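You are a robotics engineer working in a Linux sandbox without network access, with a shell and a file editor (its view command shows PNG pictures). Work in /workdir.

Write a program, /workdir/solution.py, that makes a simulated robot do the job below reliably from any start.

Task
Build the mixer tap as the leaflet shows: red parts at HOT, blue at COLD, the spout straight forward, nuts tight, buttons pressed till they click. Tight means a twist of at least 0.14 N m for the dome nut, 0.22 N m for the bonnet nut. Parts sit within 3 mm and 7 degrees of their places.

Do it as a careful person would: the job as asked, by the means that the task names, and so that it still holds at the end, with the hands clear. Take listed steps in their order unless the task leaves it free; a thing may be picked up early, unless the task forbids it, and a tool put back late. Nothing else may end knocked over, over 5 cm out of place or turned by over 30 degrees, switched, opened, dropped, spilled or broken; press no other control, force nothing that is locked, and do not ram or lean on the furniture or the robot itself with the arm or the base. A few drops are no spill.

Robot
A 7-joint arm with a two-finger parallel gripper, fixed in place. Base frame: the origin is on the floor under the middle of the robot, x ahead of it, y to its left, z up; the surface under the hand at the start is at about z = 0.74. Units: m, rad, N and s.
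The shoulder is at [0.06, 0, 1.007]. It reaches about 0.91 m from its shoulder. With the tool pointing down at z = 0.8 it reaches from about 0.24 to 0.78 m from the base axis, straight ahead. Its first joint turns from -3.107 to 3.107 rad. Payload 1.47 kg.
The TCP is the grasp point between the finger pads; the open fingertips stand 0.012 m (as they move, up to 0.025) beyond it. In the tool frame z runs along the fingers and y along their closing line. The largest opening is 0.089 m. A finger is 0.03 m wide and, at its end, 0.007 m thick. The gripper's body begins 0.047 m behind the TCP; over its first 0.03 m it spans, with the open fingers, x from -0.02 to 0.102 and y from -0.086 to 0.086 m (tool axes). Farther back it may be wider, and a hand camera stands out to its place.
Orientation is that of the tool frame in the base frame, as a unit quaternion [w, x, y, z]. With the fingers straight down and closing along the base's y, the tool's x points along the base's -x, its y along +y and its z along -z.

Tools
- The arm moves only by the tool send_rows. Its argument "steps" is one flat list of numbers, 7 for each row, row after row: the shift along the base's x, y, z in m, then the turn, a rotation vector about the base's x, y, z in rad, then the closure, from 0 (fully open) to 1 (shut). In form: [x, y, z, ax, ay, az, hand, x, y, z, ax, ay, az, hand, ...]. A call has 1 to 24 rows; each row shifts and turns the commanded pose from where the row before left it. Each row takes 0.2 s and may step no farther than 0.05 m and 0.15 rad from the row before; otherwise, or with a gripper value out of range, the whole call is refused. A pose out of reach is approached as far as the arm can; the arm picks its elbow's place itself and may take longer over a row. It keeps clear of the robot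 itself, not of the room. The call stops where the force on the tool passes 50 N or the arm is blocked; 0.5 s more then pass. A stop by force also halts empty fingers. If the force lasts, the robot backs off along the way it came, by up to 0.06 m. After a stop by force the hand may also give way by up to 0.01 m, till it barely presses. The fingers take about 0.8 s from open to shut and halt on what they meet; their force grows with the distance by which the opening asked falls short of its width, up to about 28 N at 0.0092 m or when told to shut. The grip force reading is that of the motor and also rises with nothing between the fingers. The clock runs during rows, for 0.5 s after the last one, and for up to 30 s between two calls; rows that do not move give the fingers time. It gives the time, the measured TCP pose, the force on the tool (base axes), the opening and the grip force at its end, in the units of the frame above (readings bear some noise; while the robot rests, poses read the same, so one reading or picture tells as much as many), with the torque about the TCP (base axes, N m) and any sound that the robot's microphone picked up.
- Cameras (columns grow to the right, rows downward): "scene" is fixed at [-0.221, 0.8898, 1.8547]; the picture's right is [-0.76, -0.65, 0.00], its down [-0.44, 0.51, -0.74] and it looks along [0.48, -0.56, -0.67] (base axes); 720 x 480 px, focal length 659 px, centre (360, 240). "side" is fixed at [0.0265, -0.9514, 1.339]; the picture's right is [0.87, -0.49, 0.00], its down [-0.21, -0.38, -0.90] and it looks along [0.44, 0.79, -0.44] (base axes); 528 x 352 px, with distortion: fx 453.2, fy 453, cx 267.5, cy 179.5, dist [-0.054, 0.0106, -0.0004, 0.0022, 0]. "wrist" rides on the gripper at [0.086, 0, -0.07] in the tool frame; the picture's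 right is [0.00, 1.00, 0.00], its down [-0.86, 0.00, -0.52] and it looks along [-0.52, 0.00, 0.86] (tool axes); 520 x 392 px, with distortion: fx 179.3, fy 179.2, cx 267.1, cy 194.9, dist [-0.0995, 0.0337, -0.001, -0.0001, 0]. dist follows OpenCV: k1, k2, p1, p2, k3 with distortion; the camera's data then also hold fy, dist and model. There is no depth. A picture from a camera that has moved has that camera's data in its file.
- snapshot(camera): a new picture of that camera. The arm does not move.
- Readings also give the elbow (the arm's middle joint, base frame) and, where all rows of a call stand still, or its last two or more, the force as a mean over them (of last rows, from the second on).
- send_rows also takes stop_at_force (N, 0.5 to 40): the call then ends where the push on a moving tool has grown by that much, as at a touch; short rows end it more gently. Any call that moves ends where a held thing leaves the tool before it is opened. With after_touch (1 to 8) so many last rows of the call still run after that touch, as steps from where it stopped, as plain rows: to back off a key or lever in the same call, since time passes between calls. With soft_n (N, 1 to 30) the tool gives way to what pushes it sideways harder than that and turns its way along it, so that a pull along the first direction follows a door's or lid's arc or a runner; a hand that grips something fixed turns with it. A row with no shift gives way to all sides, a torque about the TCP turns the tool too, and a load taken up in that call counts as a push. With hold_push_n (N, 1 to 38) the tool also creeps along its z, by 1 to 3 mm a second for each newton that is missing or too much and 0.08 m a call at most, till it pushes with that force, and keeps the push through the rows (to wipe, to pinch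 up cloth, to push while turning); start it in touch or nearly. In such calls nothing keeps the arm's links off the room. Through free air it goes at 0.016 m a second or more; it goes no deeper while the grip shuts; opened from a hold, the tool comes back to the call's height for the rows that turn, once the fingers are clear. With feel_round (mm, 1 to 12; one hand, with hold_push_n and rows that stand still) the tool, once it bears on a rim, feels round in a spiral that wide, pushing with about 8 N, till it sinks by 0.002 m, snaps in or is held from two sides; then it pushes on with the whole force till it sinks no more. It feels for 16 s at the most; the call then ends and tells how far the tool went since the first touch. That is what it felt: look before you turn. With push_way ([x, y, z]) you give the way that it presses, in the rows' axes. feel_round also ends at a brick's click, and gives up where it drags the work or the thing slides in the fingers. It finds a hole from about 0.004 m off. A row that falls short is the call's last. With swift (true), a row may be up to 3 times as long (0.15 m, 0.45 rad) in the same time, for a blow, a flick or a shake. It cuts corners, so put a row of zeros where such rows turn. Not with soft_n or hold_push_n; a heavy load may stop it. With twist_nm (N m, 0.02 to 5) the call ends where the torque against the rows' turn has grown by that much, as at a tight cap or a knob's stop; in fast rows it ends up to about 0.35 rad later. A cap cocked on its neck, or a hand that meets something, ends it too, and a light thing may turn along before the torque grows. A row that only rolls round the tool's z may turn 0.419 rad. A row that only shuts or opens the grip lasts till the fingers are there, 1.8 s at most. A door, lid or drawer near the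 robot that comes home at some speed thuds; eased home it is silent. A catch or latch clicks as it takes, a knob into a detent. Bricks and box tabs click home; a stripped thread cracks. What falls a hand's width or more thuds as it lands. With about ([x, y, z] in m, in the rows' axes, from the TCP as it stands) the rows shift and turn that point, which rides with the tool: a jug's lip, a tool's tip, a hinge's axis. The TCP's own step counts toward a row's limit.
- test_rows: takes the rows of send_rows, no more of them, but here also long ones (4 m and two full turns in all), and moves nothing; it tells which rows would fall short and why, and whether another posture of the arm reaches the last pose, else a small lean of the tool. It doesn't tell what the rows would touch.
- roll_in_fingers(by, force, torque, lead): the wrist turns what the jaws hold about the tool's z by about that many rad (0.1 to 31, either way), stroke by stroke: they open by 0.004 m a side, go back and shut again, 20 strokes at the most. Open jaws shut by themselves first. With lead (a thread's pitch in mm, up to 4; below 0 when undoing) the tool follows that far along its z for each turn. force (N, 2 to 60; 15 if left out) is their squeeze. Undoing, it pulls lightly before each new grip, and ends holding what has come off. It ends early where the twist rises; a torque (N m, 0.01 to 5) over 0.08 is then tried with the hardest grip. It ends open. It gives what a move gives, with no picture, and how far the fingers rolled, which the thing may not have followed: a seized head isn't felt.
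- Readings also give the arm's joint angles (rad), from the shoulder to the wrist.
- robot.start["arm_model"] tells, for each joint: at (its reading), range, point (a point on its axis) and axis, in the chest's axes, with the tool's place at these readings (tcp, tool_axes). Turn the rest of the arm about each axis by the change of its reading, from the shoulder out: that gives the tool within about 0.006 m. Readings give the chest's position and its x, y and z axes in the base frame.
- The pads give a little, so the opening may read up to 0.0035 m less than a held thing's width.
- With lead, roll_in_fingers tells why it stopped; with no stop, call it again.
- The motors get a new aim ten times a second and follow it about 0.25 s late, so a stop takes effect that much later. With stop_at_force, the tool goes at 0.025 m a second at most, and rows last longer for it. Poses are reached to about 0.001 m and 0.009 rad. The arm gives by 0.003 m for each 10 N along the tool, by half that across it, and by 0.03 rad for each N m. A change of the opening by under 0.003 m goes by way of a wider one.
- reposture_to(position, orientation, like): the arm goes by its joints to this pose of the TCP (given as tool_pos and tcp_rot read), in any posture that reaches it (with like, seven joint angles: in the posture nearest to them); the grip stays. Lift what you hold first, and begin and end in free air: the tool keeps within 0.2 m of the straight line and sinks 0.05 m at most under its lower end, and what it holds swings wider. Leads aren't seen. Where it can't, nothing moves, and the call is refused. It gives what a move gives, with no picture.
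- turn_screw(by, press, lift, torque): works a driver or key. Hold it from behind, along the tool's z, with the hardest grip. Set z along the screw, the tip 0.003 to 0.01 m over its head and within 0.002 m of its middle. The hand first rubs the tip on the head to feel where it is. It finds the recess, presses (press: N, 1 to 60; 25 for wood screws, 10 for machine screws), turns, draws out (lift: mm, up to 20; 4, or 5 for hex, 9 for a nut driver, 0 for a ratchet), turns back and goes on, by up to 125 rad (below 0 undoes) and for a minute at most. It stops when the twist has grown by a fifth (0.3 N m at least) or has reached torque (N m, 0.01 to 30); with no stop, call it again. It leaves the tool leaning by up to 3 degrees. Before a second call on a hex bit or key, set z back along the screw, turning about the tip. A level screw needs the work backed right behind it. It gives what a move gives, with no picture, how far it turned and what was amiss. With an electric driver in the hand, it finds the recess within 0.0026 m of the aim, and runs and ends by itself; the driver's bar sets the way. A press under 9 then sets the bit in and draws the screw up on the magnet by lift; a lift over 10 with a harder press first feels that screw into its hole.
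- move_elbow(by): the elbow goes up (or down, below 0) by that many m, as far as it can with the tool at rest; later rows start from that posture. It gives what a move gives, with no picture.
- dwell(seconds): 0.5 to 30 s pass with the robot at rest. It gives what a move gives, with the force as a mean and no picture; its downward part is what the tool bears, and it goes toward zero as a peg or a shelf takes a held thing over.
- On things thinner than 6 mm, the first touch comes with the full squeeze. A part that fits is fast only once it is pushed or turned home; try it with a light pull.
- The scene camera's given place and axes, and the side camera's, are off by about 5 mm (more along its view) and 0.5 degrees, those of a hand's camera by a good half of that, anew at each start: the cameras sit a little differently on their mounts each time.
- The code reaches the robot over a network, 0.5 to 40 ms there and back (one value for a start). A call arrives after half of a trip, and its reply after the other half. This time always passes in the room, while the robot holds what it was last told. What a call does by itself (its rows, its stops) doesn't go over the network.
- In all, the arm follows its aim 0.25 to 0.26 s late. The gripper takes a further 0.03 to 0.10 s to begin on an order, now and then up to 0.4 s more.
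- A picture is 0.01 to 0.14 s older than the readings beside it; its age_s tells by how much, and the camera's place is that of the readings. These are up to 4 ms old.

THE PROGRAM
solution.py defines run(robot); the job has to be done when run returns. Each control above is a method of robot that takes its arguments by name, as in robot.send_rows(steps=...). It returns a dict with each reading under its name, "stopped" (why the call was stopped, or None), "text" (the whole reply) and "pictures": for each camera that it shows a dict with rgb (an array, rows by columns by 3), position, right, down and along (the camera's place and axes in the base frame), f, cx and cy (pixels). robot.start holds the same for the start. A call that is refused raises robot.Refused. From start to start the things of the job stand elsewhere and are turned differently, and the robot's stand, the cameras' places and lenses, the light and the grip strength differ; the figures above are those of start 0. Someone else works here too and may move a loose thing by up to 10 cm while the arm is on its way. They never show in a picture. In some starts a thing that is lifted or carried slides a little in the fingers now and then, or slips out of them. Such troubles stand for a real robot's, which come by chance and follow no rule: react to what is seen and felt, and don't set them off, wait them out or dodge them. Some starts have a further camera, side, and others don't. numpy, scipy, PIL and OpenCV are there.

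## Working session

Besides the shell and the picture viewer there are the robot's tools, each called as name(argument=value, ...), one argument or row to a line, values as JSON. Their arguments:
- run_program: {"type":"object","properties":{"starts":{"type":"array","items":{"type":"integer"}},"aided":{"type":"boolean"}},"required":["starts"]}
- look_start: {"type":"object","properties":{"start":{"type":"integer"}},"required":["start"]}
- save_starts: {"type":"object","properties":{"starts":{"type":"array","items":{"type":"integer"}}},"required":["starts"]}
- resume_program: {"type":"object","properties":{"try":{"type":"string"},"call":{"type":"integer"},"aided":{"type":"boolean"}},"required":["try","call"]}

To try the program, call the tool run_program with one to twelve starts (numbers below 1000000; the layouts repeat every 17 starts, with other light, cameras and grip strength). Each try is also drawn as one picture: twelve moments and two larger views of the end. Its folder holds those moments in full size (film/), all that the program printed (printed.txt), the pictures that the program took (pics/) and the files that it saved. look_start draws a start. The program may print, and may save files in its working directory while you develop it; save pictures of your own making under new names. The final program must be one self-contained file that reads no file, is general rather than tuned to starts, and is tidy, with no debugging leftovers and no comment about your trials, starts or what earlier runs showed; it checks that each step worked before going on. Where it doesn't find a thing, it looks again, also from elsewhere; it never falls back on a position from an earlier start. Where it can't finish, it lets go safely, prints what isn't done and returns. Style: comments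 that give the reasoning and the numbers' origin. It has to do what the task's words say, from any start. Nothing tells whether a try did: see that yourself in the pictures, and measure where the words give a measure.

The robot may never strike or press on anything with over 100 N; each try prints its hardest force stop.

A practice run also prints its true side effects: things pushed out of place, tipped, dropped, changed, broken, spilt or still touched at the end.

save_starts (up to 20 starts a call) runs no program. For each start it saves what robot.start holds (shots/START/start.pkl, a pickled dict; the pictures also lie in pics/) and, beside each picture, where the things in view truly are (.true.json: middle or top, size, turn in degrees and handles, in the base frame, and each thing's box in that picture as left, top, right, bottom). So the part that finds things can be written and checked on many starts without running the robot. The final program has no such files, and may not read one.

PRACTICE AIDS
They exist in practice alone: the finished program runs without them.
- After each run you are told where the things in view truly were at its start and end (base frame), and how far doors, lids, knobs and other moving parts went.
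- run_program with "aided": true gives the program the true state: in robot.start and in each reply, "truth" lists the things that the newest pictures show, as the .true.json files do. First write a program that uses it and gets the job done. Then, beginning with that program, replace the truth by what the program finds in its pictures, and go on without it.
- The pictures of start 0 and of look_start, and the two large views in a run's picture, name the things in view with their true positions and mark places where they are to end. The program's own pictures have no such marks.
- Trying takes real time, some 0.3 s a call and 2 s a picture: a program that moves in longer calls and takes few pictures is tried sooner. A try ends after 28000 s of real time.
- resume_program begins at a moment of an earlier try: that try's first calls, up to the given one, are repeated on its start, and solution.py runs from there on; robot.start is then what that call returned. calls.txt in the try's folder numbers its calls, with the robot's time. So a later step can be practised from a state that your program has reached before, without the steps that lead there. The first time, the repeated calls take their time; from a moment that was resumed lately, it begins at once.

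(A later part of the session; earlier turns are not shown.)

```bash
cd /workdir/w && cat src/e_job.py
```

```text
# ---------------------------------------------------------------------------------------------
# The job
# ---------------------------------------------------------------------------------------------

@dataclass(frozen=True)
class Thread:
    turn: float    # from resting on the thread to tight
    tight: float   # the twist that the task asks for
    twist: float   # the twist aimed at: half as much again, yet under where the fingers slip
    seat: float    # height of the nut's foot when it is tight


PITCH = 0.0015
THREADS = {DOME: Thread(37.0, 0.14, 0.25, 0.861), BONNET: Thread(19.0, 0.22, 0.33, 0.824)}
# Nothing loose is taller than a cartridge, so above this the hand is safe from what was moved.
OVER_LOOSE_PARTS = TABLE + 0.074
TRAVEL_ROOM = 0.015
TRIES = 6


class Job:
    def __init__(self, robot):
        self.robot, self.arm = robot, Arm(robot)
        self.mount = np.zeros(6)
        self.tap, self.hot_side = None, 1
        self.fixed = []    # solids of the tap, the wall and the leaflet
        self.others = []   # solids of loose things that are no part of the tap
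        self.loose = []    # parts on the table
        self.fitted = []   # parts on the tap
        self.held = None   # the Grasp in force

    # ----- moving and looking -----

    def solids(self, but=None):
        return self.fixed + self.others + [s for part in self.loose + self.fitted
                                           if part is not but for s in part.solids()]

    def travel(self, point, frame):
        """Goes there by the lowest way that keeps the hand and what it holds clear of everything."""
        arm = self.arm
        opening = self.held.width if self.held else max(arm.opening, FULL_OPENING * (1 - arm.closure))
        skin = hand_skin(round(opening, 3))
        if self.held:
            skin = np.vstack([skin, self.held.in_tool().skin()])
        solids = self.solids() + [solid(point, 0, (2, 2), OVER_LOOSE_PARTS)]
        lowest = max(arm.aim[2], point[2])
        for height in (None, *np.arange(lowest, max(lowest, 1.05) + 0.01, 0.015)):
            legs = arm.path(point, frame, height)
            if all(clearance(p + f.apply(skin), solids) >= TRAVEL_ROOM for p, f in legs[1]):
                return arm.follow(legs)
        raise Trouble("no free way for the hand")

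    def look(self):
        picture = self.robot.snapshot(camera="wrist")["pictures"]["wrist"]
        return View(picture, self.mount)

    def look_down_at(self, point, height=0.31):
        """A picture with the point in the clear upper half, as nearly from above as the arm can."""
        for lean in sorted(np.arange(-0.3, 1.05, 0.1), key=lambda lean: abs(lean - 0.21)):
            frame = tool_frame(azimuth(point), lean)
            eye = at_height(point, TABLE + height) - height * np.tan(lean - 0.2) * heading(azimuth(point))
            place = eye - frame.apply([0.086, 0, -0.07])
            if reachable(place, frame) and clearance(
                    place + frame.apply(hand_skin(FULL_OPENING)), self.solids()) > TRAVEL_ROOM:
                self.arm.set_opening(FULL_OPENING)
                self.travel(place, frame)
                return self.look()
        return None

    def find_tap(self):
        """Finds the tap body, calibrates the hand's camera on it and reads where HOT is."""
        pictures = self.robot.start["pictures"]
        spots = [spot_board(View(pictures[name], on_hand=name == "wrist")) for name in ("scene", "wrist")]
        for attempt in range(3):
            rough = max(spots, key=lambda spot: spot[0])[1]
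            side = np.sign(self.arm.roll)
            # First from the front, for the labels; then from close above with the hand rolled.
            self.arm.follow(self.arm.path(rough.point(-0.12, 0, 0.98),
                                          tool_frame(azimuth(rough.middle) - side * 2.6)))
            views = [self.look()]
            for roll in (-1.5, 0, 1.5):
                self.arm.follow(self.arm.path(rough.point(0, 0, 0.92), tool_frame(rough.yaw + side * roll)))
                views.append(self.look())
            spots = [spot_board(view) for view in views[1:]]
            self.tap, self.mount, share = fit_tap(views, max(spots, key=lambda spot: spot[0])[1])
            say('tap', self.tap, self.mount * 1e3, share)  #D
            if share > 0.7:   # a true fit has 0.85 or more
                self.fixed = tap_solids(self.tap)
                return views
        raise Trouble("the tap body was not found")

    # ----- taking and putting down -----

    def take(self, part, choose):
        """Looks at the part from over it and takes it with the grasp that `choose(part)` gives."""
        arm = self.arm
        for _ in range(4):
            grasp = choose(part)
            if grasp is None:
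                raise Trouble(f"the hand has no room at the {part.kind}")
            arm.set_opening(grasp.opening)
            self.travel(grasp.backed(HOVER), grasp.frame)
            seen = self.look_closely(part)
            shifted = level_gap(seen.foot, part.foot)
            self.loose[self.loose.index(part)] = part = seen
            grasp = min(grasps(part, grasp.lean), key=lambda g: (g.frame * grasp.frame.inv()).magnitude())
            if shifted < 0.008 and grasp.room(self.solids(but=part)) > ENOUGH_ROOM / 2:
                break
        else:
            raise Trouble(f"the {part.kind} was never twice in the same place")
        # Down to just over the part, then feeling the way: it may have been moved since the look.
        guarded = part.kind.height - part.kind.tips + 0.008
        arm.follow(arm.path(grasp.backed(guarded), grasp.frame))
        if arm.shift(grasp.point - arm.aim, stop_at_force=6):
            arm.shift(grasp.backed(HOVER) - grasp.point)
            raise Trouble(f"a finger met something at the {part.kind}")
        arm.grip(0)
        say('grip', part.kind, arm.opening, arm.reading['grasp_force'])  #D
        if not -0.0035 < arm.opening - grasp.width < 0.002:
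            arm.grip(grasp.opening)
            arm.shift(grasp.backed(HOVER) - grasp.point)
            raise Trouble(f"the fingers did not find the {part.kind}")
        # The pads centre it along their closing line; the other ways it is where the tool found it.
        closing = grasp.frame.apply([0, 1, 0])
        error = arm.position - grasp.point
        self.held = Grasp(part, grasp.point + error - closing * (closing @ error), grasp.frame, grasp.width)
        self.loose.remove(part)
        if grasp.lean > 0.1:
            arm.shift(0.025 * UP)
            arm.shift(grasp.backed(HOVER / 2) - grasp.point)

    def let_go(self):
        self.arm.grip(self.held.opening)
        self.held = None

    def foot_height(self):
        """Of the part in the hand."""
        return self.arm.position[2] + self.arm.frame.apply(self.held.in_tool().foot)[2]

    def put_down(self, part):
        """Sets what is held on the table, to stand or lie as `part` does."""
        arm, there = self.arm, self.held.carried_to(part)
        self.travel(there.point + 0.012 * UP, there.frame)
        self.look_in_hand()
        arm.shift(-0.02 * UP, stop_at_force=3)
        self.let_go()
        self.loose.append(part)
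        arm.shift(there.backed(HOVER) - there.point)

    # ----- getting a part ready -----

    def places(self, kind, v):
        """The ways a part may sit on the tap: the leaflet has a wing of each handle towards COLD."""
        if kind is SPOUT:
            yaws = [np.pi]
        elif kind is HANDLE:
            yaws = np.radians([0, 120, 240]) - self.hot_side * np.pi / 2
        else:
            yaws = np.radians(np.arange(0, 360, 10))
        return [standing(kind, self.tap.point(0, v, kind.rest), self.tap.yaw + yaw) for yaw in yaws]

    def fitting_grasp(self, part, solids=None):
        """A grasp from straight above with which the part can go on the tap, or None."""
        if not part.upright:
            return None
        candidates = grasps(part, 0.0)
        if part.kind is SPOUT:   # joint 7 can't bring the camera to the nozzle's side there
            candidates = [g for g in candidates if g.frame.apply([1, 0, 0]) @ heading(part.yaw) < 0]
        return best_grasp(candidates, self.solids(but=part) if solids is None else solids)

    def finished_solids(self, but):
        """What will be in the way once the whole tap is built."""
        built = [self.places(kind, v)[0] for kind, v in self.steps()]
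        return self.solids(but) + [s for part in built for s in part.solids()]

    def turning_grasp(self, part, solids):
        """For a part on its side: from beyond its top, so that a quarter turn stands it up."""
        return best_grasp([grasps(part, lean)[0] for lean in (1.0, 1.1, 0.9)], solids)

    def free_place(self, grasp, stand_up):
        """The nearest place to put the part so that its next grasp has ample room."""
        part, solids = grasp.part, self.finished_solids(but=grasp.part)
        spots = grid(self.tap.point(-0.06, 0, TABLE), self.tap.yaw, (0.17, 0.5), 0.035).reshape(-1, 3)
        for spot in sorted(spots, key=lambda spot: level_gap(spot, part.foot)):
            if level_gap(spot, SHOULDER) > 0.66 or clearance(spot + 0.005 * UP, solids) < 0.05:
                continue
            for turn in sorted(np.radians(np.arange(-180, 180, 20)), key=abs):
                turn = about_z(turn + azimuth(spot) - azimuth(part.foot))
                if part.upright:
                    there = Part(part.kind, spot, turn * part.frame)
                elif stand_up:
                    quarter = Rot.from_rotvec(np.cross(part.axis, UP) * np.pi / 2)
                    there = Part(part.kind, spot, turn * quarter * part.frame)
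                else:
                    there = laid(part.kind, spot, np.arctan2(*turn.apply(part.axis)[1::-1]))
                u, v, _ = self.tap.local(there.skin()).T
                if (u.min() > TABLE_U[0] + 0.03 and abs(v).max() < TABLE_V - 0.05
                        and clearance(there.skin(), solids) > 0.025
                        and grasp.carried_to(there).room(solids) > AMPLE_ROOM):
                    later = (self.fitting_grasp if there.upright else self.turning_grasp)(there, solids)
                    if later and later.room(solids) > AMPLE_ROOM:
                        return there
        return None

    def move_to_free_place(self, part):
        """Brings a part one step nearer to being ready: within reach, into the open, or upright."""
        def choose(part):
            solids = self.solids(but=part)
            if part.lying and (grasp := self.turning_grasp(part, solids)):
                return grasp
            found = [grasp for lean in (0.0, 0.3, 0.45, 0.6, 0.7, 0.8, 0.9, 1.0)
                     if (grasp := best_grasp(grasps(part, lean), solids))]
            return max(found, key=lambda g: min(g.room(solids), AMPLE_ROOM) - 0.005 * g.lean, default=None)

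        say('== move', part.kind, self.tap.local(part.foot).round(3))  #D
        self.take(part, choose)
        part = self.held.part
        stand_up = part.lying and self.held.frame.apply(UP) @ part.axis < -0.7
        self.put_down(self.free_place(self.held, stand_up) or part)

    def clear_the_way(self):
        """Moves what the finished tap, and its spout above all, would leave no room to take."""
        for _ in range(2 * len(self.loose)):
            waiting = [part for part in self.loose if part.kind not in (RING, SPOUT) and not any(
                g.room(self.finished_solids(but=part)) > 2 * ENOUGH_ROOM for g in grasps(part, 0.0))
                and abs(self.tap.local(part.foot)[1]) < 0.2]
            if not waiting:
                return
            self.attempt(self.move_to_free_place, waiting[0])

    # ----- fitting -----

    def lower_onto(self, place):
        """Lowers the held part to where it rests on the tap, trying round if it catches on top."""
        arm, kind = self.arm, place.kind
        clear = max(kind.catch, STEM_TOP if kind in (BONNET, BELL) else POST_TOP if kind in (RING, SPOUT) else 0)
        there = self.held.carried_to(place)
        self.travel(there.point + (clear + 0.012 - kind.rest) * UP, there.frame)
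        self.look_in_hand()
        there = self.held.carried_to(place)
        # It is least sure how the part sits along the pads, so that way is tried first.
        offsets = [(0, 0), (0, 0), (1, 0), (-1, 0), (0, 1), (0, -1), (2, 0), (-2, 0), (1.5, 1.5),
                   (-1.5, -1.5), (1.5, -1.5), (-1.5, 1.5), (3.2, 0), (-3.2, 0)]
        lift = clear + 0.005
        for x, y in offsets:
            aim = there.point + there.frame.apply([0.001 * x, 0.001 * y, 0])
            arm.shift(aim + (lift - kind.rest) * UP - arm.aim)
            arm.shift(at_height(0.6 * (aim - arm.position), 0))   # so much of a pose's error lasts
            for push in (kind.push, 1.5 * kind.push, 2 * kind.push):
                stopped = arm.shift((kind.rest - 0.005 - self.foot_height()) * UP, stop_at_force=push)
                height = self.foot_height()
                say('lower', kind, (x, y), push, 'above rest %.1f' % (1e3 * (height - kind.rest)), 'err', ((arm.position - aim) * 1e3).round(1)[:2], arm.reading['ft_force'], arm.sounds[-1:])  #D
                if stopped and "force" not in stopped:
                    raise Trouble(f"the {kind} was lost: {stopped}")
                if height < kind.rest + 0.002:
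                    return
                if height > kind.catch - 0.002:
                    break
            else:
                return   # it is well on and only binds; let go, it slides down
            lift = height + 0.004
        raise Trouble(f"the {kind} would not go on")

    def turn_nut(self, angle, per_row, twist):
        """Turns clockwise and follows the thread down. Returns the turn and if the twist ended it."""
        arm, count = self.arm, int(np.ceil(angle / per_row))
        before, step = arm.roll, angle / count
        stopped = arm.send([[0, 0, -PITCH * step / (2 * np.pi), 0, 0, -step]] * count, twist_nm=twist)
        say('turn', '%.2f of %.2f' % (arm.roll - before, angle), stopped, arm.reading['moment'], arm.reading['ft_force'], arm.reading['grasp_force'], arm.position[2], arm.sounds[-1:])  #D
        if stopped and "torque" not in stopped:
            raise Trouble(f"turning a nut was stopped: {stopped}")
        return arm.roll - before, bool(stopped)

    def wind_back(self, axis, squeeze):
        """Takes a new hold on the nut with the wrist's whole range to turn."""
        arm, width = self.arm, self.held.width
        arm.grip(width + 0.008)
        count = int(np.ceil((arm.roll + ROLL_LIMIT) / 0.41))
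        if count > 0:
            arm.send([[0, 0, 0, 0, 0, (arm.roll + ROLL_LIMIT) / count]] * count)
        arm.follow(arm.path(at_height(axis, arm.aim[2]), tool_frame(face_of(arm.aim_frame))))
        arm.grip(width - 0.0092 * squeeze if squeeze < 1 else 0)

    def tighten(self, thread):
        """Turns on slowly with the full grip. Returns the turn and whether the nut is tight."""
        arm, before = self.arm, self.arm.roll
        if not self.turn_nut(1.5, 0.1, 0.6 * thread.twist)[1]:
            return arm.roll - before, False
        # A stop tells only by how much the twist grew, so the last bit is read step by step.
        twists = []
        while len(twists) < 16 and min(twists[-2:], default=0) < thread.twist:
            arm.send([[0, 0, 0, 0, 0, -0.05 if not twists or twists[-1] < thread.twist else -0.01]])
            twists.append(arm.reading["moment"][2])
        say('twists', twists, arm.reading['ft_force'], arm.reading['moment'], arm.sounds[-1:])  #D
        # Weak fingers slip before the twist aimed at; what they then hold must still be enough.
        return arm.roll - before, np.mean(twists[-3:]) > 1.2 * thread.tight

    def screw_down(self, place):
        """Runs the nut down with a light grip, which can't strip it, then tightens it."""
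        arm, thread, turned = self.arm, THREADS[place.kind], 0.0
        arm.shift(-0.0005 * UP)
        while turned < thread.turn + 15:
            turn, met = self.turn_nut(ROLL_LIMIT - arm.roll, 0.41, 0.12)
            turned += turn
            if met or turned > thread.turn + 7:
                self.wind_back(place.foot, 1)
                turn, tight = self.tighten(thread)
                turned += turn
                say('tightened', place.kind, turned, tight)  #D
                if tight:
                    return turned
            self.wind_back(place.foot, 0.6)
        raise Trouble(f"the {place.kind} did not get tight")

    def straighten_spout(self):
        """Tightening drags the spout along; fingers that close on the tube bring it back."""
        arm = self.arm
        arm.set_opening(0.05)
        self.travel(self.tap.point(-0.11, 0, 0.92), tool_frame(self.tap.yaw))
        self.tell()  #D
        arm.shift((0.877 - arm.aim[2]) * UP, stop_at_force=6)
        arm.grip(SPOUT.width - 0.003)
        say('straighten', arm.opening, arm.reading['ft_force'])  #D
        arm.grip(0.035)
        arm.shift(0.05 * UP)
        self.tell()  #D

    def fit(self, kind, v):
        """One step of the leaflet."""
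        arm = self.arm
        say('== fit', kind, v)  #D
        for _ in range(4):
            parts = [part for part in self.loose if part.kind == kind]
            if not parts:
                raise Trouble(f"no {kind} was found")
            ready = [part for part in parts if self.fitting_grasp(part)]
            if ready:
                break
            self.move_to_free_place(parts[0])
        else:
            raise Trouble(f"the {kind} could not be brought to hand")
        self.take(min(ready, key=lambda part: level_gap(part.foot, self.tap.point(0, v, 0))),
                  self.fitting_grasp)
        solids = self.solids()
        choices = [self.held.carried_to(place) for place in self.places(kind, v)]
        if kind in THREADS:   # with the wrist wound back, ready to turn
            place = min((g for g in choices if reachable(g.point, g.frame)),
                        key=lambda g: wrap(azimuth(g.point) - face_of(g.frame))).part
        else:
            place = (best_grasp(choices, solids) or max(choices, key=lambda g: g.room(solids))).part
        self.lower_onto(place)
        if kind in THREADS:
            self.screw_down(place)
            place = standing(kind, at_height(place.foot, THREADS[kind].seat))
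        self.let_go()
        say('released', arm.sounds[-2:])  #D
        self.fitted.append(place)
        arm.shift((0.955 - arm.aim[2]) * UP)
        self.tell()  #D
        if kind is DOME:
            self.straighten_spout()

    def steps(self):
        hot, cold = self.hot_side * SEAT_V, -self.hot_side * SEAT_V
        pairs = (CARTRIDGES, [BONNET] * 2, [BELL] * 2, [HANDLE] * 2, BUTTONS)
        return [(RING, 0), (SPOUT, 0), (DOME, 0)] + [step for pair in pairs for step in zip(pair, (hot, cold))]

    def recover(self):
        """After a trouble: puts down what is still held, and looks how things lie now."""
        arm = self.arm
        if self.held and arm.opening > self.held.width - 0.005:
            arm.shift(max(0.0, 0.9 - self.foot_height()) * UP)
            self.put_down(self.free_place(self.held, False) or self.held.part)
        self.held = None
        self.survey()

    def attempt(self, action, *arguments):
        try:
            action(*arguments)
            return True
        except Trouble as trouble:
            print(f"Trouble: {trouble}; looking again.")
            say('TROUBLE', trouble, self.arm.sounds[-2:])  #D
            self.recover()
            return False

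    def build(self):
        self.survey(self.find_tap())
        self.clear_the_way()
        for kind, v in self.steps():
            if not any(self.attempt(self.fit, kind, v) for _ in range(TRIES)):
                raise Trouble(f"the {kind} could not be fitted")


def run(robot):
    job = Job(robot)
    try:
        job.build()
        print("The tap is built.")
    except Trouble as trouble:
        print(f"Not done: {trouble}.")
```

```bash
cd /workdir/w && cat src/b_view.py src/c_parts.py
```

```text
# ---------------------------------------------------------------------------------------------
# Pictures
# ---------------------------------------------------------------------------------------------

class View:
    """A picture with its camera. `mount` is the camera's error: shift and turn in its own axes.
    `fingers` are the corners of the boxes that hide part of the picture."""

    def __init__(self, picture, mount=np.zeros(6), fingers=()):
        self.picture = picture  #D
        self.rgb = picture["rgb"].astype(np.float32)
        axes = np.column_stack([picture["right"], picture["down"], picture["along"]])
        self.given = np.array(picture["position"], float), Rot.from_matrix(axes).as_matrix()
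        self.focal = np.array([picture["f"], picture.get("fy", picture["f"])])
        self.centre = np.array([picture["cx"], picture["cy"]]) - 0.5  # counted from a pixel's edge
        self.lens = np.array(picture.get("dist", np.zeros(5)), float)
        self.remount(mount)
        self.hidden = np.zeros((800, 800), np.uint8)   # by slope of the line of sight, -2 to 2
        for box in fingers:
            cv2.fillConvexPoly(self.hidden, cv2.convexHull(np.int32(200 * self.slopes(box) + 400)), 1)
            self.hidden[540:] = 1   # the gripper's body
        self.hidden = cv2.dilate(self.hidden, np.ones((13, 13)))

    def remount(self, mount):
        place, axes = self.given
        self.eye = place + axes @ mount[:3]
        self.axes = axes @ Rot.from_rotvec(mount[3:]).as_matrix()

    def slopes(self, points):
        local = (np.asarray(points) - self.eye) @ self.axes
        return np.where(local[..., 2:] > 1e-3, local[..., :2] / np.maximum(local[..., 2:], 1e-3), -9)

    def project(self, points):
        """Pixels of the points; far outside the picture for what is beside or behind the camera."""
        x, y = np.moveaxis(np.clip(self.slopes(points), -3, 3), -1, 0)
        k1, k2, p1, p2, k3 = self.lens
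        r2 = x * x + y * y
        gain = np.where(r2 < 5, 1 + r2 * (k1 + r2 * (k2 + r2 * k3)), 9)
        bent = np.stack([x * gain + 2 * p1 * x * y + p2 * (r2 + 2 * x * x),
                         y * gain + p1 * (r2 + 2 * y * y) + 2 * p2 * x * y], -1)
        return bent * self.focal + self.centre

    def shows(self, points):
        """Whether the points are in the picture and clear of the fingers."""
        pixels, cells = self.project(points), np.int32(np.clip(200 * self.slopes(points) + 400, 0, 799))
        inside = ((pixels > 3) & (pixels < np.array(self.rgb.shape[1::-1]) - 4)).all(-1)
        return inside & (self.hidden[cells[..., 1], cells[..., 0]] == 0)

    def sample(self, image, pixels, how=cv2.INTER_LINEAR):
        return cv2.remap(image, pixels.astype(np.float32), None, how)

    def normals(self, points, ways):
        along = self.project(points + 1e-4 * ways) - self.project(points)
        return along[:, ::-1] * [1, -1] / (np.linalg.norm(along, axis=1, keepdims=True) + 1e-9)

    @cached_property
    def crests(self):
        """Where edges run, as the products of the gradient's two parts, scaled so that a faint edge
        counts nearly as much as a highlight's. Hue is stressed: grey may be as bright as the table."""
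        red, green, blue = cv2.split(cv2.GaussianBlur(self.rgb, (0, 0), 0.7))
        smooth = np.dstack([1.5 * green, 3 * (red - green), 3 * (blue - green)])
        x, y = (cv2.Sobel(smooth, -1, *order) / 8 for order in ((1, 0), (0, 1)))
        products = np.dstack([(x * x).sum(2), (x * y).sum(2), (y * y).sum(2)])
        return products / (cv2.dilate(products[..., 0] + products[..., 2], np.ones((3, 3))) + 30)[..., None]

    def support(self, points, ways):
        """How well edges follow each of several like outlines (outlines, points, 3), from 0 to 1."""
        x, y = self.normals(points[len(points) // 2], ways).T
        crests = self.sample(self.crests, self.project(points))
        return (crests * np.column_stack([x * x, 2 * x * y, y * y])).sum(2).mean(1)

    def edges(self, points, ways, reach):
        """The best edge within `reach` pixels across an outline, for each of its points.

        Returns the edges' pixels, the outline's normals in the picture and the edges' contrast.
        """
        pixels, normal = self.project(points), self.normals(points, ways)
        offsets = np.arange(-reach - 0.75, reach + 0.76, 0.25)
        profile = self.sample(self.rgb, pixels[:, None] + offsets[:, None] * normal[:, None], cv2.INTER_CUBIC)
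        slope = np.linalg.norm(profile[:, 4:] - profile[:, :-4], axis=2)
        before, here, after, offsets = slope[:, :-2], slope[:, 1:-1], slope[:, 2:], offsets[3:-3]
        merit = here * (here > before) * (here >= after) * np.exp(-0.5 * (offsets / reach) ** 2)
        best = np.arange(len(points)), merit.argmax(1)
        curve = np.minimum(before[best] - 2 * here[best] + after[best], -1e-6)
        offset = offsets[best[1]] + 0.25 * np.clip(0.5 * (before[best] - after[best]) / curve, -1, 1)
        return pixels + offset[:, None] * normal, normal, merit[best] * self.shows(points)


def fit_outline(views, outline, guess, reaches, prior=None):
    """Fits the numbers that place `outline(numbers, view)` to the edges, looking ever closer.

    Returns them with the share of the outline in sight that lies within 0.8 pixels of an edge.
    """
    numbers = np.array(guess, float)
    for reach in reaches:
        found = [view.edges(*outline(numbers, view), reach) for view in views]

        def misfit(trial):
            parts = [((view.project(outline(trial, view)[0]) - pixels) * normal).sum(1)[contrast > 6]
                     for view, (pixels, normal, contrast) in zip(views, found)]
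            return np.concatenate(parts + [(trial - guess) * (1.0 if prior is None else prior)])

        numbers = least_squares(misfit, numbers, loss="cauchy", f_scale=reach / 5, x_scale="jac",
                                max_nfev=12).x
    hits = np.sum(np.abs(misfit(numbers)[:-len(numbers)]) < 0.8)
    in_sight = sum(view.shows(outline(numbers, view)[0]).sum() for view in views)
    return numbers, hits / max(in_sight, 1)


def grid(middle, yaw, reach, step):
    """A level grid of points round `middle`, `reach` far along and across `yaw`."""
    along, across = (np.arange(-round(r / step), round(r / step) + 1) * step for r in reach)
    return (middle + along[:, None, None] * heading(yaw)
            + across[None, :, None] * heading(yaw + np.pi / 2))


# ---------------------------------------------------------------------------------------------
# The tap body
# ---------------------------------------------------------------------------------------------

# Measured in calibrated pictures and by touch. The tap's own axes: u points away from the robot,
# v to the left, from the middle post.
BOARD_HALF = (0.0442, 0.1343)
BOARD_TOP = 0.779
SEAT_V = 0.076
SEAT_RIM = (0.0123, 0.0153)
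SEAT_TOP = 0.8322
POST_RADIUS = 0.0066
POST_TOP = 0.8718


@dataclass
class Tap:
    middle: np.ndarray
    yaw: float

    def point(self, u, v, z):
        return at_height(self.middle + about_z(self.yaw).apply([u, v, 0]), z)

    def local(self, points):
        return (np.asarray(points) - self.middle) @ about_z(self.yaw).as_matrix()


def spot_board(view):
    """Where the wooden board is, to a few cm: (score up to 2, Tap). It is matched as a frame of
    wood, round the metal in its middle, with green table round that."""
    step = 0.004
    points = grid(np.array([0.4, 0.0, BOARD_TOP]), 0.0, (0.7, 1.0), step)
    pixels = view.project(points)
    red, green, blue = np.moveaxis(view.sample(view.rgb, pixels) + 1, -1, 0)
    seen = view.shows(points)
    wood = np.float32(seen & (red > 1.12 * green) & (green > 1.15 * blue) & (red < 1.8 * green))
    table = np.float32(seen & (green > 1.04 * red) & (green > blue))
    best = (-np.inf, None)
    for yaw in np.radians(np.arange(-90, 90, 3)):
        u, v, _ = np.moveaxis(np.abs(grid(np.zeros(3), -yaw, (0.18, 0.18), step)), -1, 0)
        board = (u < 0.045) & (v < 0.135)
        frame = np.float32(board & ((u > 0.028) | (v > 0.108)))
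        border = np.float32(~board & (u < 0.065) & (v < 0.155))
        score = (cv2.filter2D(wood - table, -1, frame / frame.sum())
                 + cv2.filter2D(table, -1, border / border.sum()))
        cell = np.unravel_index(score.argmax(), score.shape)
        if score[cell] > best[0]:
            best = (score[cell], Tap(at_height(points[cell], 0), yaw))
    return best


def tap_outline(tap, eye, fine):
    """The board's upper edges that stand against the table and, if `fine`, the seats and post."""
    pieces = []
    for axis in (0, 1):
        for side in (-1, 1):
            if side * tap.local(eye)[axis] < BOARD_HALF[axis]:
                points = np.full(((40, 16)[axis], 3), BOARD_TOP)
                points[:, axis] = side * BOARD_HALF[axis]
                points[:, 1 - axis] = np.linspace(-0.92, 0.92, len(points)) * BOARD_HALF[1 - axis]
                pieces.append((points, np.tile(side * np.eye(3)[axis], (len(points), 1))))
    if fine:
        pieces += [circle((0, v, SEAT_TOP), r, 32) for v in (-SEAT_V, SEAT_V) for r in SEAT_RIM]
        pieces.append(circle((0, 0, POST_TOP), POST_RADIUS, 24))
    points, outward = (np.vstack(part) for part in zip(*pieces))
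    return points, np.cross(UP, outward)


def fit_tap(views, rough):
    """The tap's place and the camera's mount together, from views with the hand rolled three ways.

    Returns the tap, the mount and the share of the outline that lies on edges.
    """
    numbers = np.array([*rough.middle[:2], rough.yaw, 0, 0, 0, 0, 0, 0])
    # The mount is known to be right to about 3 mm and 0.3 degrees.
    prior = np.array([1, 1, 1, 100, 100, 100, 100, 100, 100])
    for fine, reaches in ((False, (12, 8, 5)), (True, (4, 2.5, 1.5, 1.5))):
        models = {view: tap_outline(rough, view.eye, fine) for view in views}

        def outline(trial, view):
            view.remount(trial[3:])
            points, ways = models[view]
            turn = about_z(trial[2]).as_matrix().T
            return points @ turn + [trial[0], trial[1], 0], ways @ turn

        numbers, share = fit_outline(views, outline, numbers, reaches, prior)
    return Tap(at_height(numbers, 0), numbers[2]), numbers[3:], share


# ---------------------------------------------------------------------------------------------
# The parts, and the room that they and the hand take
# ---------------------------------------------------------------------------------------------

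def lathe(*profile, x=0):
    """Points on a round piece, from pairs of radius and height in mm."""
    return 0.001 * np.vstack([circle((x, 0, z), radius, 48)[0] for radius, z in profile])


def lobes(z, bevel=0, first=0, last=360):
    """Points on a handle's outline at that height in mm, between two angles in degrees."""
    angles = np.radians(np.arange(first, last + 1, 5))
    radii = 18.9 - bevel + 6.1 * np.cos(3 * angles) + 0.9 * np.cos(6 * angles)
    return 0.001 * (heading(angles) * radii[:, None] + z * UP)


def tube(radius, *line):
    """The straight pieces of a tube along a line of (x, z) in mm."""
    line = np.insert(np.array(line, float), 1, 0, axis=1)
    steps = np.diff(line, axis=0)
    rings = []
    for point, way in zip(line, np.gradient(line, np.cumsum([0, *np.linalg.norm(steps, axis=1)]), axis=0)):
        rings.append(0.001 * point + Rot.from_euler("y", np.arctan2(way[0], way[2])).apply(lathe((radius, 0))))
    return [np.vstack(pair) for pair in zip(rings, rings[1:])]


def cuboid(*spans):
    return 0.001 * np.array(list(product(*spans)), float)


@dataclass(frozen=True, eq=False)
class Kind:
    """Sizes are from calibrated pictures, the heights on the tap from touch."""
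    name: str
    radius: float
    height: float
    pieces: list        # (colour, points) of the convex pieces that it is made of
    top_rims: list = ()
    foot_rims: list = ()
    width: float = 0    # between the pads when it is held
    tips: float = 0     # height of the fingertips over its foot when it is held
    catch: float = 0    # its foot goes no lower than this on the tap unless it is well centred
    rest: float = 0     # where its foot comes to rest on the tap (a nut: on the start of its thread)
    push: float = 0     # enough to slide it on, too little to cock it in the fingers

    def __str__(self):
        return self.name

    @property
    def colour(self):
        return next(colour for colour, _ in self.pieces if colour != "mirror")


STEM_TOP = 0.882
RING = Kind(
    "bearing ring", 0.0185, 0.010, [("white", lathe((18.5, 0), (18.5, 10))), ("hole", lathe((9, 5)))],
    [lathe((18.5, 10)), lathe((11.3, 10))], [lathe((18.5, 0)), lathe((11.3, 0))],
    width=0.037, tips=0.002, catch=0.859, rest=0.816, push=3)
SPOUT = Kind(
    "spout", 0.0183, 0.034,
    [("mirror", lathe((18.3, 0), (18.3, 34))), ("chrome", lathe((18.3, 34))), ("mirror", lathe((11.3, 34))),
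     ("mirror", lathe((10.5, 0), (10.5, 13), x=150)),
     *[("chrome", piece) for piece in tube(8, (17, 17), (45, 17), (136, 39), (146, 36), (150, 27), (150, 12))]],
    [lathe((18.3, 34)), lathe((11.3, 34))], [lathe((11.3, 0))],
    width=0.016, tips=0.007, catch=0.859, rest=0.826, push=5)
DOME = Kind(
    "dome nut", 0.016, 0.021,
    [("mirror", lathe((16, 0), (16, 13))), ("chrome", lathe((16, 13), (14.5, 18), (8.8, 20.1), (3, 21)))],
    [], [lathe((16, 0)), lathe((6.6, 0))],
    width=0.032, tips=0.006, catch=0.872, rest=0.8696, push=4)
CARTRIDGES = [Kind(
    f"{colour} cartridge", 0.0108, 0.074,
    [(colour, lathe((10.8, 0), (10.8, 33))), ("brass", lathe((10.8, 33), (10.8, 37.5))),
     ("brass", lathe((4, 37.5), (3.5, 73.5)))], [lathe((10.8, 37.5)), lathe((3.5, 73.5))], [],
    width=0.008, tips=0.050, catch=0.833, rest=0.808, push=5) for colour in ("red", "blue")]
BONNET = Kind(
    "bonnet nut", 0.0194, 0.026, [("brass", lathe((19, 0), (19, 25), (18.8, 26)))],
    [lathe((18.8, 26)), lathe((4.9, 26))], [lathe((19, 0)), lathe((15.3, 0))],
    width=0.0385, tips=0.008, catch=0.833, rest=0.8284, push=5)
BELL = Kind(
    "bell cover", 0.0245, 0.030,
    [("mirror", lathe((24.6, 0), (22.8, 27))), ("chrome", lathe((22.8, 27), (22.3, 29), (5.3, 30)))],
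    [lathe((22.3, 29)), lathe((5.3, 30))], [lathe((24.5, 0)), lathe((20.5, 0))],
    width=0.049, tips=0.008, catch=0.850, rest=0.824, push=5)
HANDLE = Kind(
    "handle", 0.0255, 0.020,
    [("black", np.vstack([lobes(z, bevel, wing - 60, wing + 60) for z, bevel in ((0, 0), (17.5, 0), (19, 1))]
                         + [lathe((1, 0), (1, 20))])) for wing in (0, 120, 240)],
    [lobes(19, 1), lathe((4.2, 19.5))], [lobes(0), lathe((4.2, 0))],
    width=0.0427, tips=0.004, catch=STEM_TOP, rest=0.854, push=9)
BUTTONS = [Kind(
    f"{colour} button", 0.009, 0.012, [(colour, lathe((8.6, 0), (8.8, 11.2), (7, 12)))],
    [lathe((8.7, 11.4))], [lathe((8.6, 0)), lathe((4.2, 0))],
    width=0.018, tips=0.003, catch=STEM_TOP, rest=0.8745, push=6) for colour in ("red", "blue")]
# Not parts of the tap, but in the way: the wooden block, and the leaflet from its lower edge.
BLOCK = Kind("wooden block", 0.065, 0.022, [("wood", cuboid((-60, 60), (-25, 25), (0, 22)))])
LEAFLET = Kind("leaflet", 0.21, 0.265,
               [("any", np.vstack([cuboid([x], (-210, 210), [z]) for x, z in ((0, 0), (158, 265))]))])

CARTRIDGE_BODY = 0.0375   # the coloured part; above it is the stem
STEM_RADIUS = 0.004
SPOUT_LENGTH = 0.161      # from the hub's axis to the far side of the nozzle
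SPOUT_HOLD = 0.040        # held on its tube, near its centre of mass: by the hub it swings down
TUBE_HEIGHT = 0.017       # of the tube's middle there
SPOUT_SPIN = np.radians(87)   # on its side it rests on its hub and its thinner nozzle
# One pad lies on a wing's tip and the other across the two other wings, so the hole is off centre.
HANDLE_OFFSET = 0.0056


@dataclass(eq=False)
class Part:
    """`foot` is the middle of its underside. Its own z is its axis, its x the tube or a wing."""
    kind: Kind
    foot: np.ndarray
    frame: Rot

    @property
    def axis(self):
        return self.frame.apply(UP)

    @property
    def yaw(self):
        return np.arctan2(*self.frame.apply([1, 0, 0])[1::-1])

    @property
    def upright(self):
        return self.axis[2] > 0.9

    @property
    def lying(self):
        return abs(self.axis[2]) < 0.5

    def point(self, local):
        return self.foot + self.frame.apply(local)

    def pieces(self):
        """Its pieces where they are, from the lowest up."""
        placed = [(colour, self.point(points)) for colour, points in self.kind.pieces]
        return sorted(placed, key=lambda piece: round(piece[1][:, 2].mean(), 4))

    def middles(self):
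        return self.point([points.mean(0) for _, points in self.kind.pieces])

    def moved(self, shift, turn):
        return Part(self.kind, shift + turn.apply(self.foot), turn * self.frame)

    def solids(self):
        kind, middle = self.kind, self.point([0, 0, self.kind.height / 2])
        if self.lying:
            return [solid(middle, np.arctan2(*self.axis[1::-1]), (kind.height / 2, kind.radius),
                          middle[2] + kind.radius)]
        found = [solid(middle, 0, (0, 0), middle[2] + kind.height / 2, rounded=kind.radius)]
        if kind is SPOUT:   # the tube rises to 0.047; fingers fit under it once it is on the tap
            found += [solid(self.point([x, 0, 0]), self.yaw, (half, 0), self.foot[2] + top, 0.009,
                            self.foot[2] - 0.002) for x, half, top in ((0.03, 0.02, 0.035), (0.1, 0.052, 0.047))]
        return found

    def skin(self):
        """Points on its outside, for when it is carried."""
        kind = self.kind
        top = CARTRIDGE_BODY if kind in CARTRIDGES else kind.height
        points = [circle((0, 0, z), kind.radius, 10)[0] for z in (0, top)] + [[[0, 0, kind.height]]]
        if kind is SPOUT:
            points += [[[x, y, 0] for x in np.linspace(0.03, SPOUT_LENGTH, 10) for y in (-0.008, 0.008)]]
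        return self.point(np.vstack(points))


def standing(kind, foot, yaw=0.0):
    return Part(kind, np.array(foot, float), about_z(yaw))


def resting(kind, middle, frame):
    """A part turned like that on the table, with the middle of its axis over `middle`."""
    lowest = min(frame.apply(points)[:, 2].min() for _, points in kind.pieces)
    return Part(kind, at_height(middle - frame.apply(kind.height / 2 * UP), TABLE - lowest), frame)


def laid(kind, middle, towards, spin=np.pi):
    """A part on its side, its top pointing `towards`; `spin` is about its own axis."""
    return resting(kind, middle, Rot.from_euler("ZYZ", [towards, np.pi / 2, spin]))


def solid(middle, yaw, half, top, rounded=0.0, bottom=-1.0, slope=0.0):
    """An upright box with rounded corners; its top may rise along `yaw`."""
    return (middle[0], middle[1], yaw, *half, rounded, top, bottom, slope)


def clearance(points, solids):
    """The least distance from any of the points to any of the solids."""
    points = np.reshape(points, (-1, 3))
    least, low, high = 1.0, points.min(0), points.max(0)
    for x, y, yaw, half_u, half_v, rounded, top, bottom, slope in solids:
        span = np.hypot(half_u, half_v) + rounded + 0.03
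        if x + span < low[0] or x - span > high[0] or y + span < low[1] or y - span > high[1]:
            continue
        dx, dy = points[:, 0] - x, points[:, 1] - y
        u, v = dx * np.cos(yaw) + dy * np.sin(yaw), dy * np.cos(yaw) - dx * np.sin(yaw)
        aside = np.hypot(np.maximum(abs(u) - half_u, 0), np.maximum(abs(v) - half_v, 0)) - rounded
        over = np.maximum((points[:, 2] - top - slope * u) / np.hypot(1, slope), bottom - points[:, 2])
        apart = np.maximum(aside, over) if rounded else np.where(aside > 0, np.maximum(aside, over), over)
        least = min(least, apart.min())
    return least


def finger_boxes(opening):
    """Spans along x, y and z in the tool frame."""
    tip, pad = tip_length(opening), opening / 2
    # A finger thickens towards its joints: (thickness, from, to) behind its tip.
    finger = ((0.008, 0, 0.02), (0.012, 0.02, 0.04), (0.025, 0.04, 0.052), (0.036, 0.052, 0.065),
              (0.042, 0.065, 0.11))
    return [((-0.015, 0.015), (side * pad, side * (pad + thick)), (tip - to, tip - start))
            for thick, start, to in finger for side in (-1, 1)]


@lru_cache(None)
def hand_skin(opening):
    """Points on the outside of fingers, gripper, camera and wrist, in the tool frame."""
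    boxes = finger_boxes(opening) + [
        ((-0.02, 0.02), (-0.045, 0.045), (-0.077, -0.047)), ((-0.038, 0.038), (-0.045, 0.045), (-0.13, -0.077)),
        ((0.062, 0.105), (-0.019, 0.019), (-0.13, -0.047)), ((-0.065, 0.06), (-0.05, 0.05), (-0.3, -0.13))]
    points = []
    for box in boxes:
        spacing = 0.01 if box[2][1] > -0.1 else 0.03
        counts = [int(np.ceil(abs(b - a) / spacing)) + 1 for a, b in box]
        cells = np.argwhere(np.ones(counts)) / (np.array(counts) - 1)
        on_edge = np.isin(cells, (0, 1)).sum(1) + (cells[:, 2] == 1) >= 2
        points.append(np.array(box)[:, 0] + cells[on_edge] * np.diff(box).T)
    return np.vstack(points)


@dataclass
class Grasp:
    """A pose of the tool at a part, and how wide the fingers are to close and to come in."""
    part: Part
    point: np.ndarray
    frame: Rot
    width: float

    @property
    def opening(self):
        return self.width + 0.014

    @property
    def lean(self):
        return np.arccos(np.clip(-self.frame.apply(UP)[2], -1, 1))

    def backed(self, by):
        return self.point - by * self.frame.apply(UP)

    def carried_to(self, part):
        """The same hold with the part standing elsewhere."""
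        turn = part.frame * self.part.frame.inv()
        return Grasp(part, part.foot + turn.apply(self.point - self.part.foot), turn * self.frame,
                     self.width)

    def in_tool(self):
        back = self.frame.inv()
        return self.part.moved(-back.apply(self.point), back)

    def room(self, solids):
        """The open hand's clearance there and on its way in; below 0 if the arm can't get there."""
        if not (reachable(self.point, self.frame) and reachable(self.backed(HOVER), self.frame)):
            return -1.0
        skin = self.frame.apply(hand_skin(self.opening))
        if (self.point + skin)[:, 2].min() < TABLE - 0.002:
            return -1.0
        return clearance([self.backed(by) + skin for by in (0, HOVER / 3, HOVER / 1.5, HOVER)], solids)


HOVER = 0.09   # from this far back the camera sees the whole part over the fingertips


def pinch(part, where, width, face, lean):
    """Takes a part with the fingertips' lowest corner at the height of `where`. The more the tool
    leans, the nearer to that corner the part is held, so that the pads still cover it."""
    frame = tool_frame(face, lean)
    on_pad = -0.012 * np.clip(lean / 0.7, -1, 1)
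    lift = (0.015 - abs(on_pad)) * abs(np.sin(lean))
    return Grasp(part, where + lift * UP - frame.apply([on_pad, 0, tip_length(width)]), frame, width)


def grasps(part, lean):
    """All ways to take the part with that lean."""
    kind = part.kind
    faces = np.radians(np.arange(0, 360, 10))
    if part.lying:
        towards = np.arctan2(*part.axis[1::-1])
        along = 0.7 * CARTRIDGE_BODY if kind in CARTRIDGES else kind.height / 2
        where = at_height(part.point([0, 0, along]), TABLE + max(kind.radius - 0.008, 0.002))
        return [pinch(part, where, 2 * kind.radius, towards + turn, lean) for turn in (np.pi, 0)]
    if kind is SPOUT:
        found, tube = [], heading(part.yaw)
        along = tool_frame(azimuth(part.foot), lean).apply(UP)
        for side in (1, -1):
            closing = side * np.cross(tube, along) / np.linalg.norm(np.cross(tube, along))
            frame = Rot.from_matrix(np.column_stack([np.cross(closing, along), closing, along]))
            behind = tip_length(kind.width) - (TUBE_HEIGHT - kind.tips)
            found.append(Grasp(part, part.point([SPOUT_HOLD, 0, TUBE_HEIGHT]) - behind * along, frame,
                               kind.width))
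        return found
    where = at_height(part.foot, min(part.foot[2], part.point([0, 0, kind.height])[2]) + kind.tips)
    if kind is HANDLE:
        return [pinch(part, where + HANDLE_OFFSET * heading(wing), kind.width, wing + turn, lean)
                for wing in part.yaw + np.radians([0, 120, 240]) for turn in (np.pi / 2, -np.pi / 2)]
    return [pinch(part, where, kind.width, face, lean) for face in faces]


ENOUGH_ROOM = 0.004   # pose and picture errors together stay well under this
AMPLE_ROOM = 0.015


def best_grasp(candidates, solids):
    """The candidate with the most room, up to what is ample, and then with the least roll."""
    rated = [(min(room, AMPLE_ROOM) - 0.002 * abs(wrap(azimuth(g.point) - face_of(g.frame))), i)
             for i, g in enumerate(candidates) if (room := g.room(solids)) >= ENOUGH_ROOM]
    return candidates[max(rated)[1]] if rated else None


LEAFLET_HALF = 0.21
LEAFLET_SLOPE = 1.68   # it leans back by 31 degrees
TABLE_U, TABLE_V = (-0.30, 0.40), 0.62   # the table's edges in the tap's axes; behind it is a wall


def tap_solids(tap):
    found = [solid(tap.middle, tap.yaw, half, top) for half, top in
             (((0.045, 0.135), 0.78), ((0.012, 0.158), 0.747), ((0.026, 0.102), 0.792),
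              ((0.019, 0.095), 0.817))]
    found += [solid(tap.point(0, v, 0), 0, (0, 0), top, radius) for v, top, radius in
              ((-SEAT_V, 0.833, 0.018), (0, 0.872, 0.011), (SEAT_V, 0.833, 0.018))]
    return found + [solid(tap.point(TABLE_U[1] + 0.1, 0, 0), tap.yaw, (0.1, 1.0), 2.0)]


def leaflet_solid(foot, yaw):
    """The leaflet and its stand, from the middle of its lower edge."""
    return solid(foot + 0.1 * heading(yaw), yaw, (0.1, LEAFLET_HALF), TABLE + 0.1 * LEAFLET_SLOPE,
                 slope=LEAFLET_SLOPE)
```

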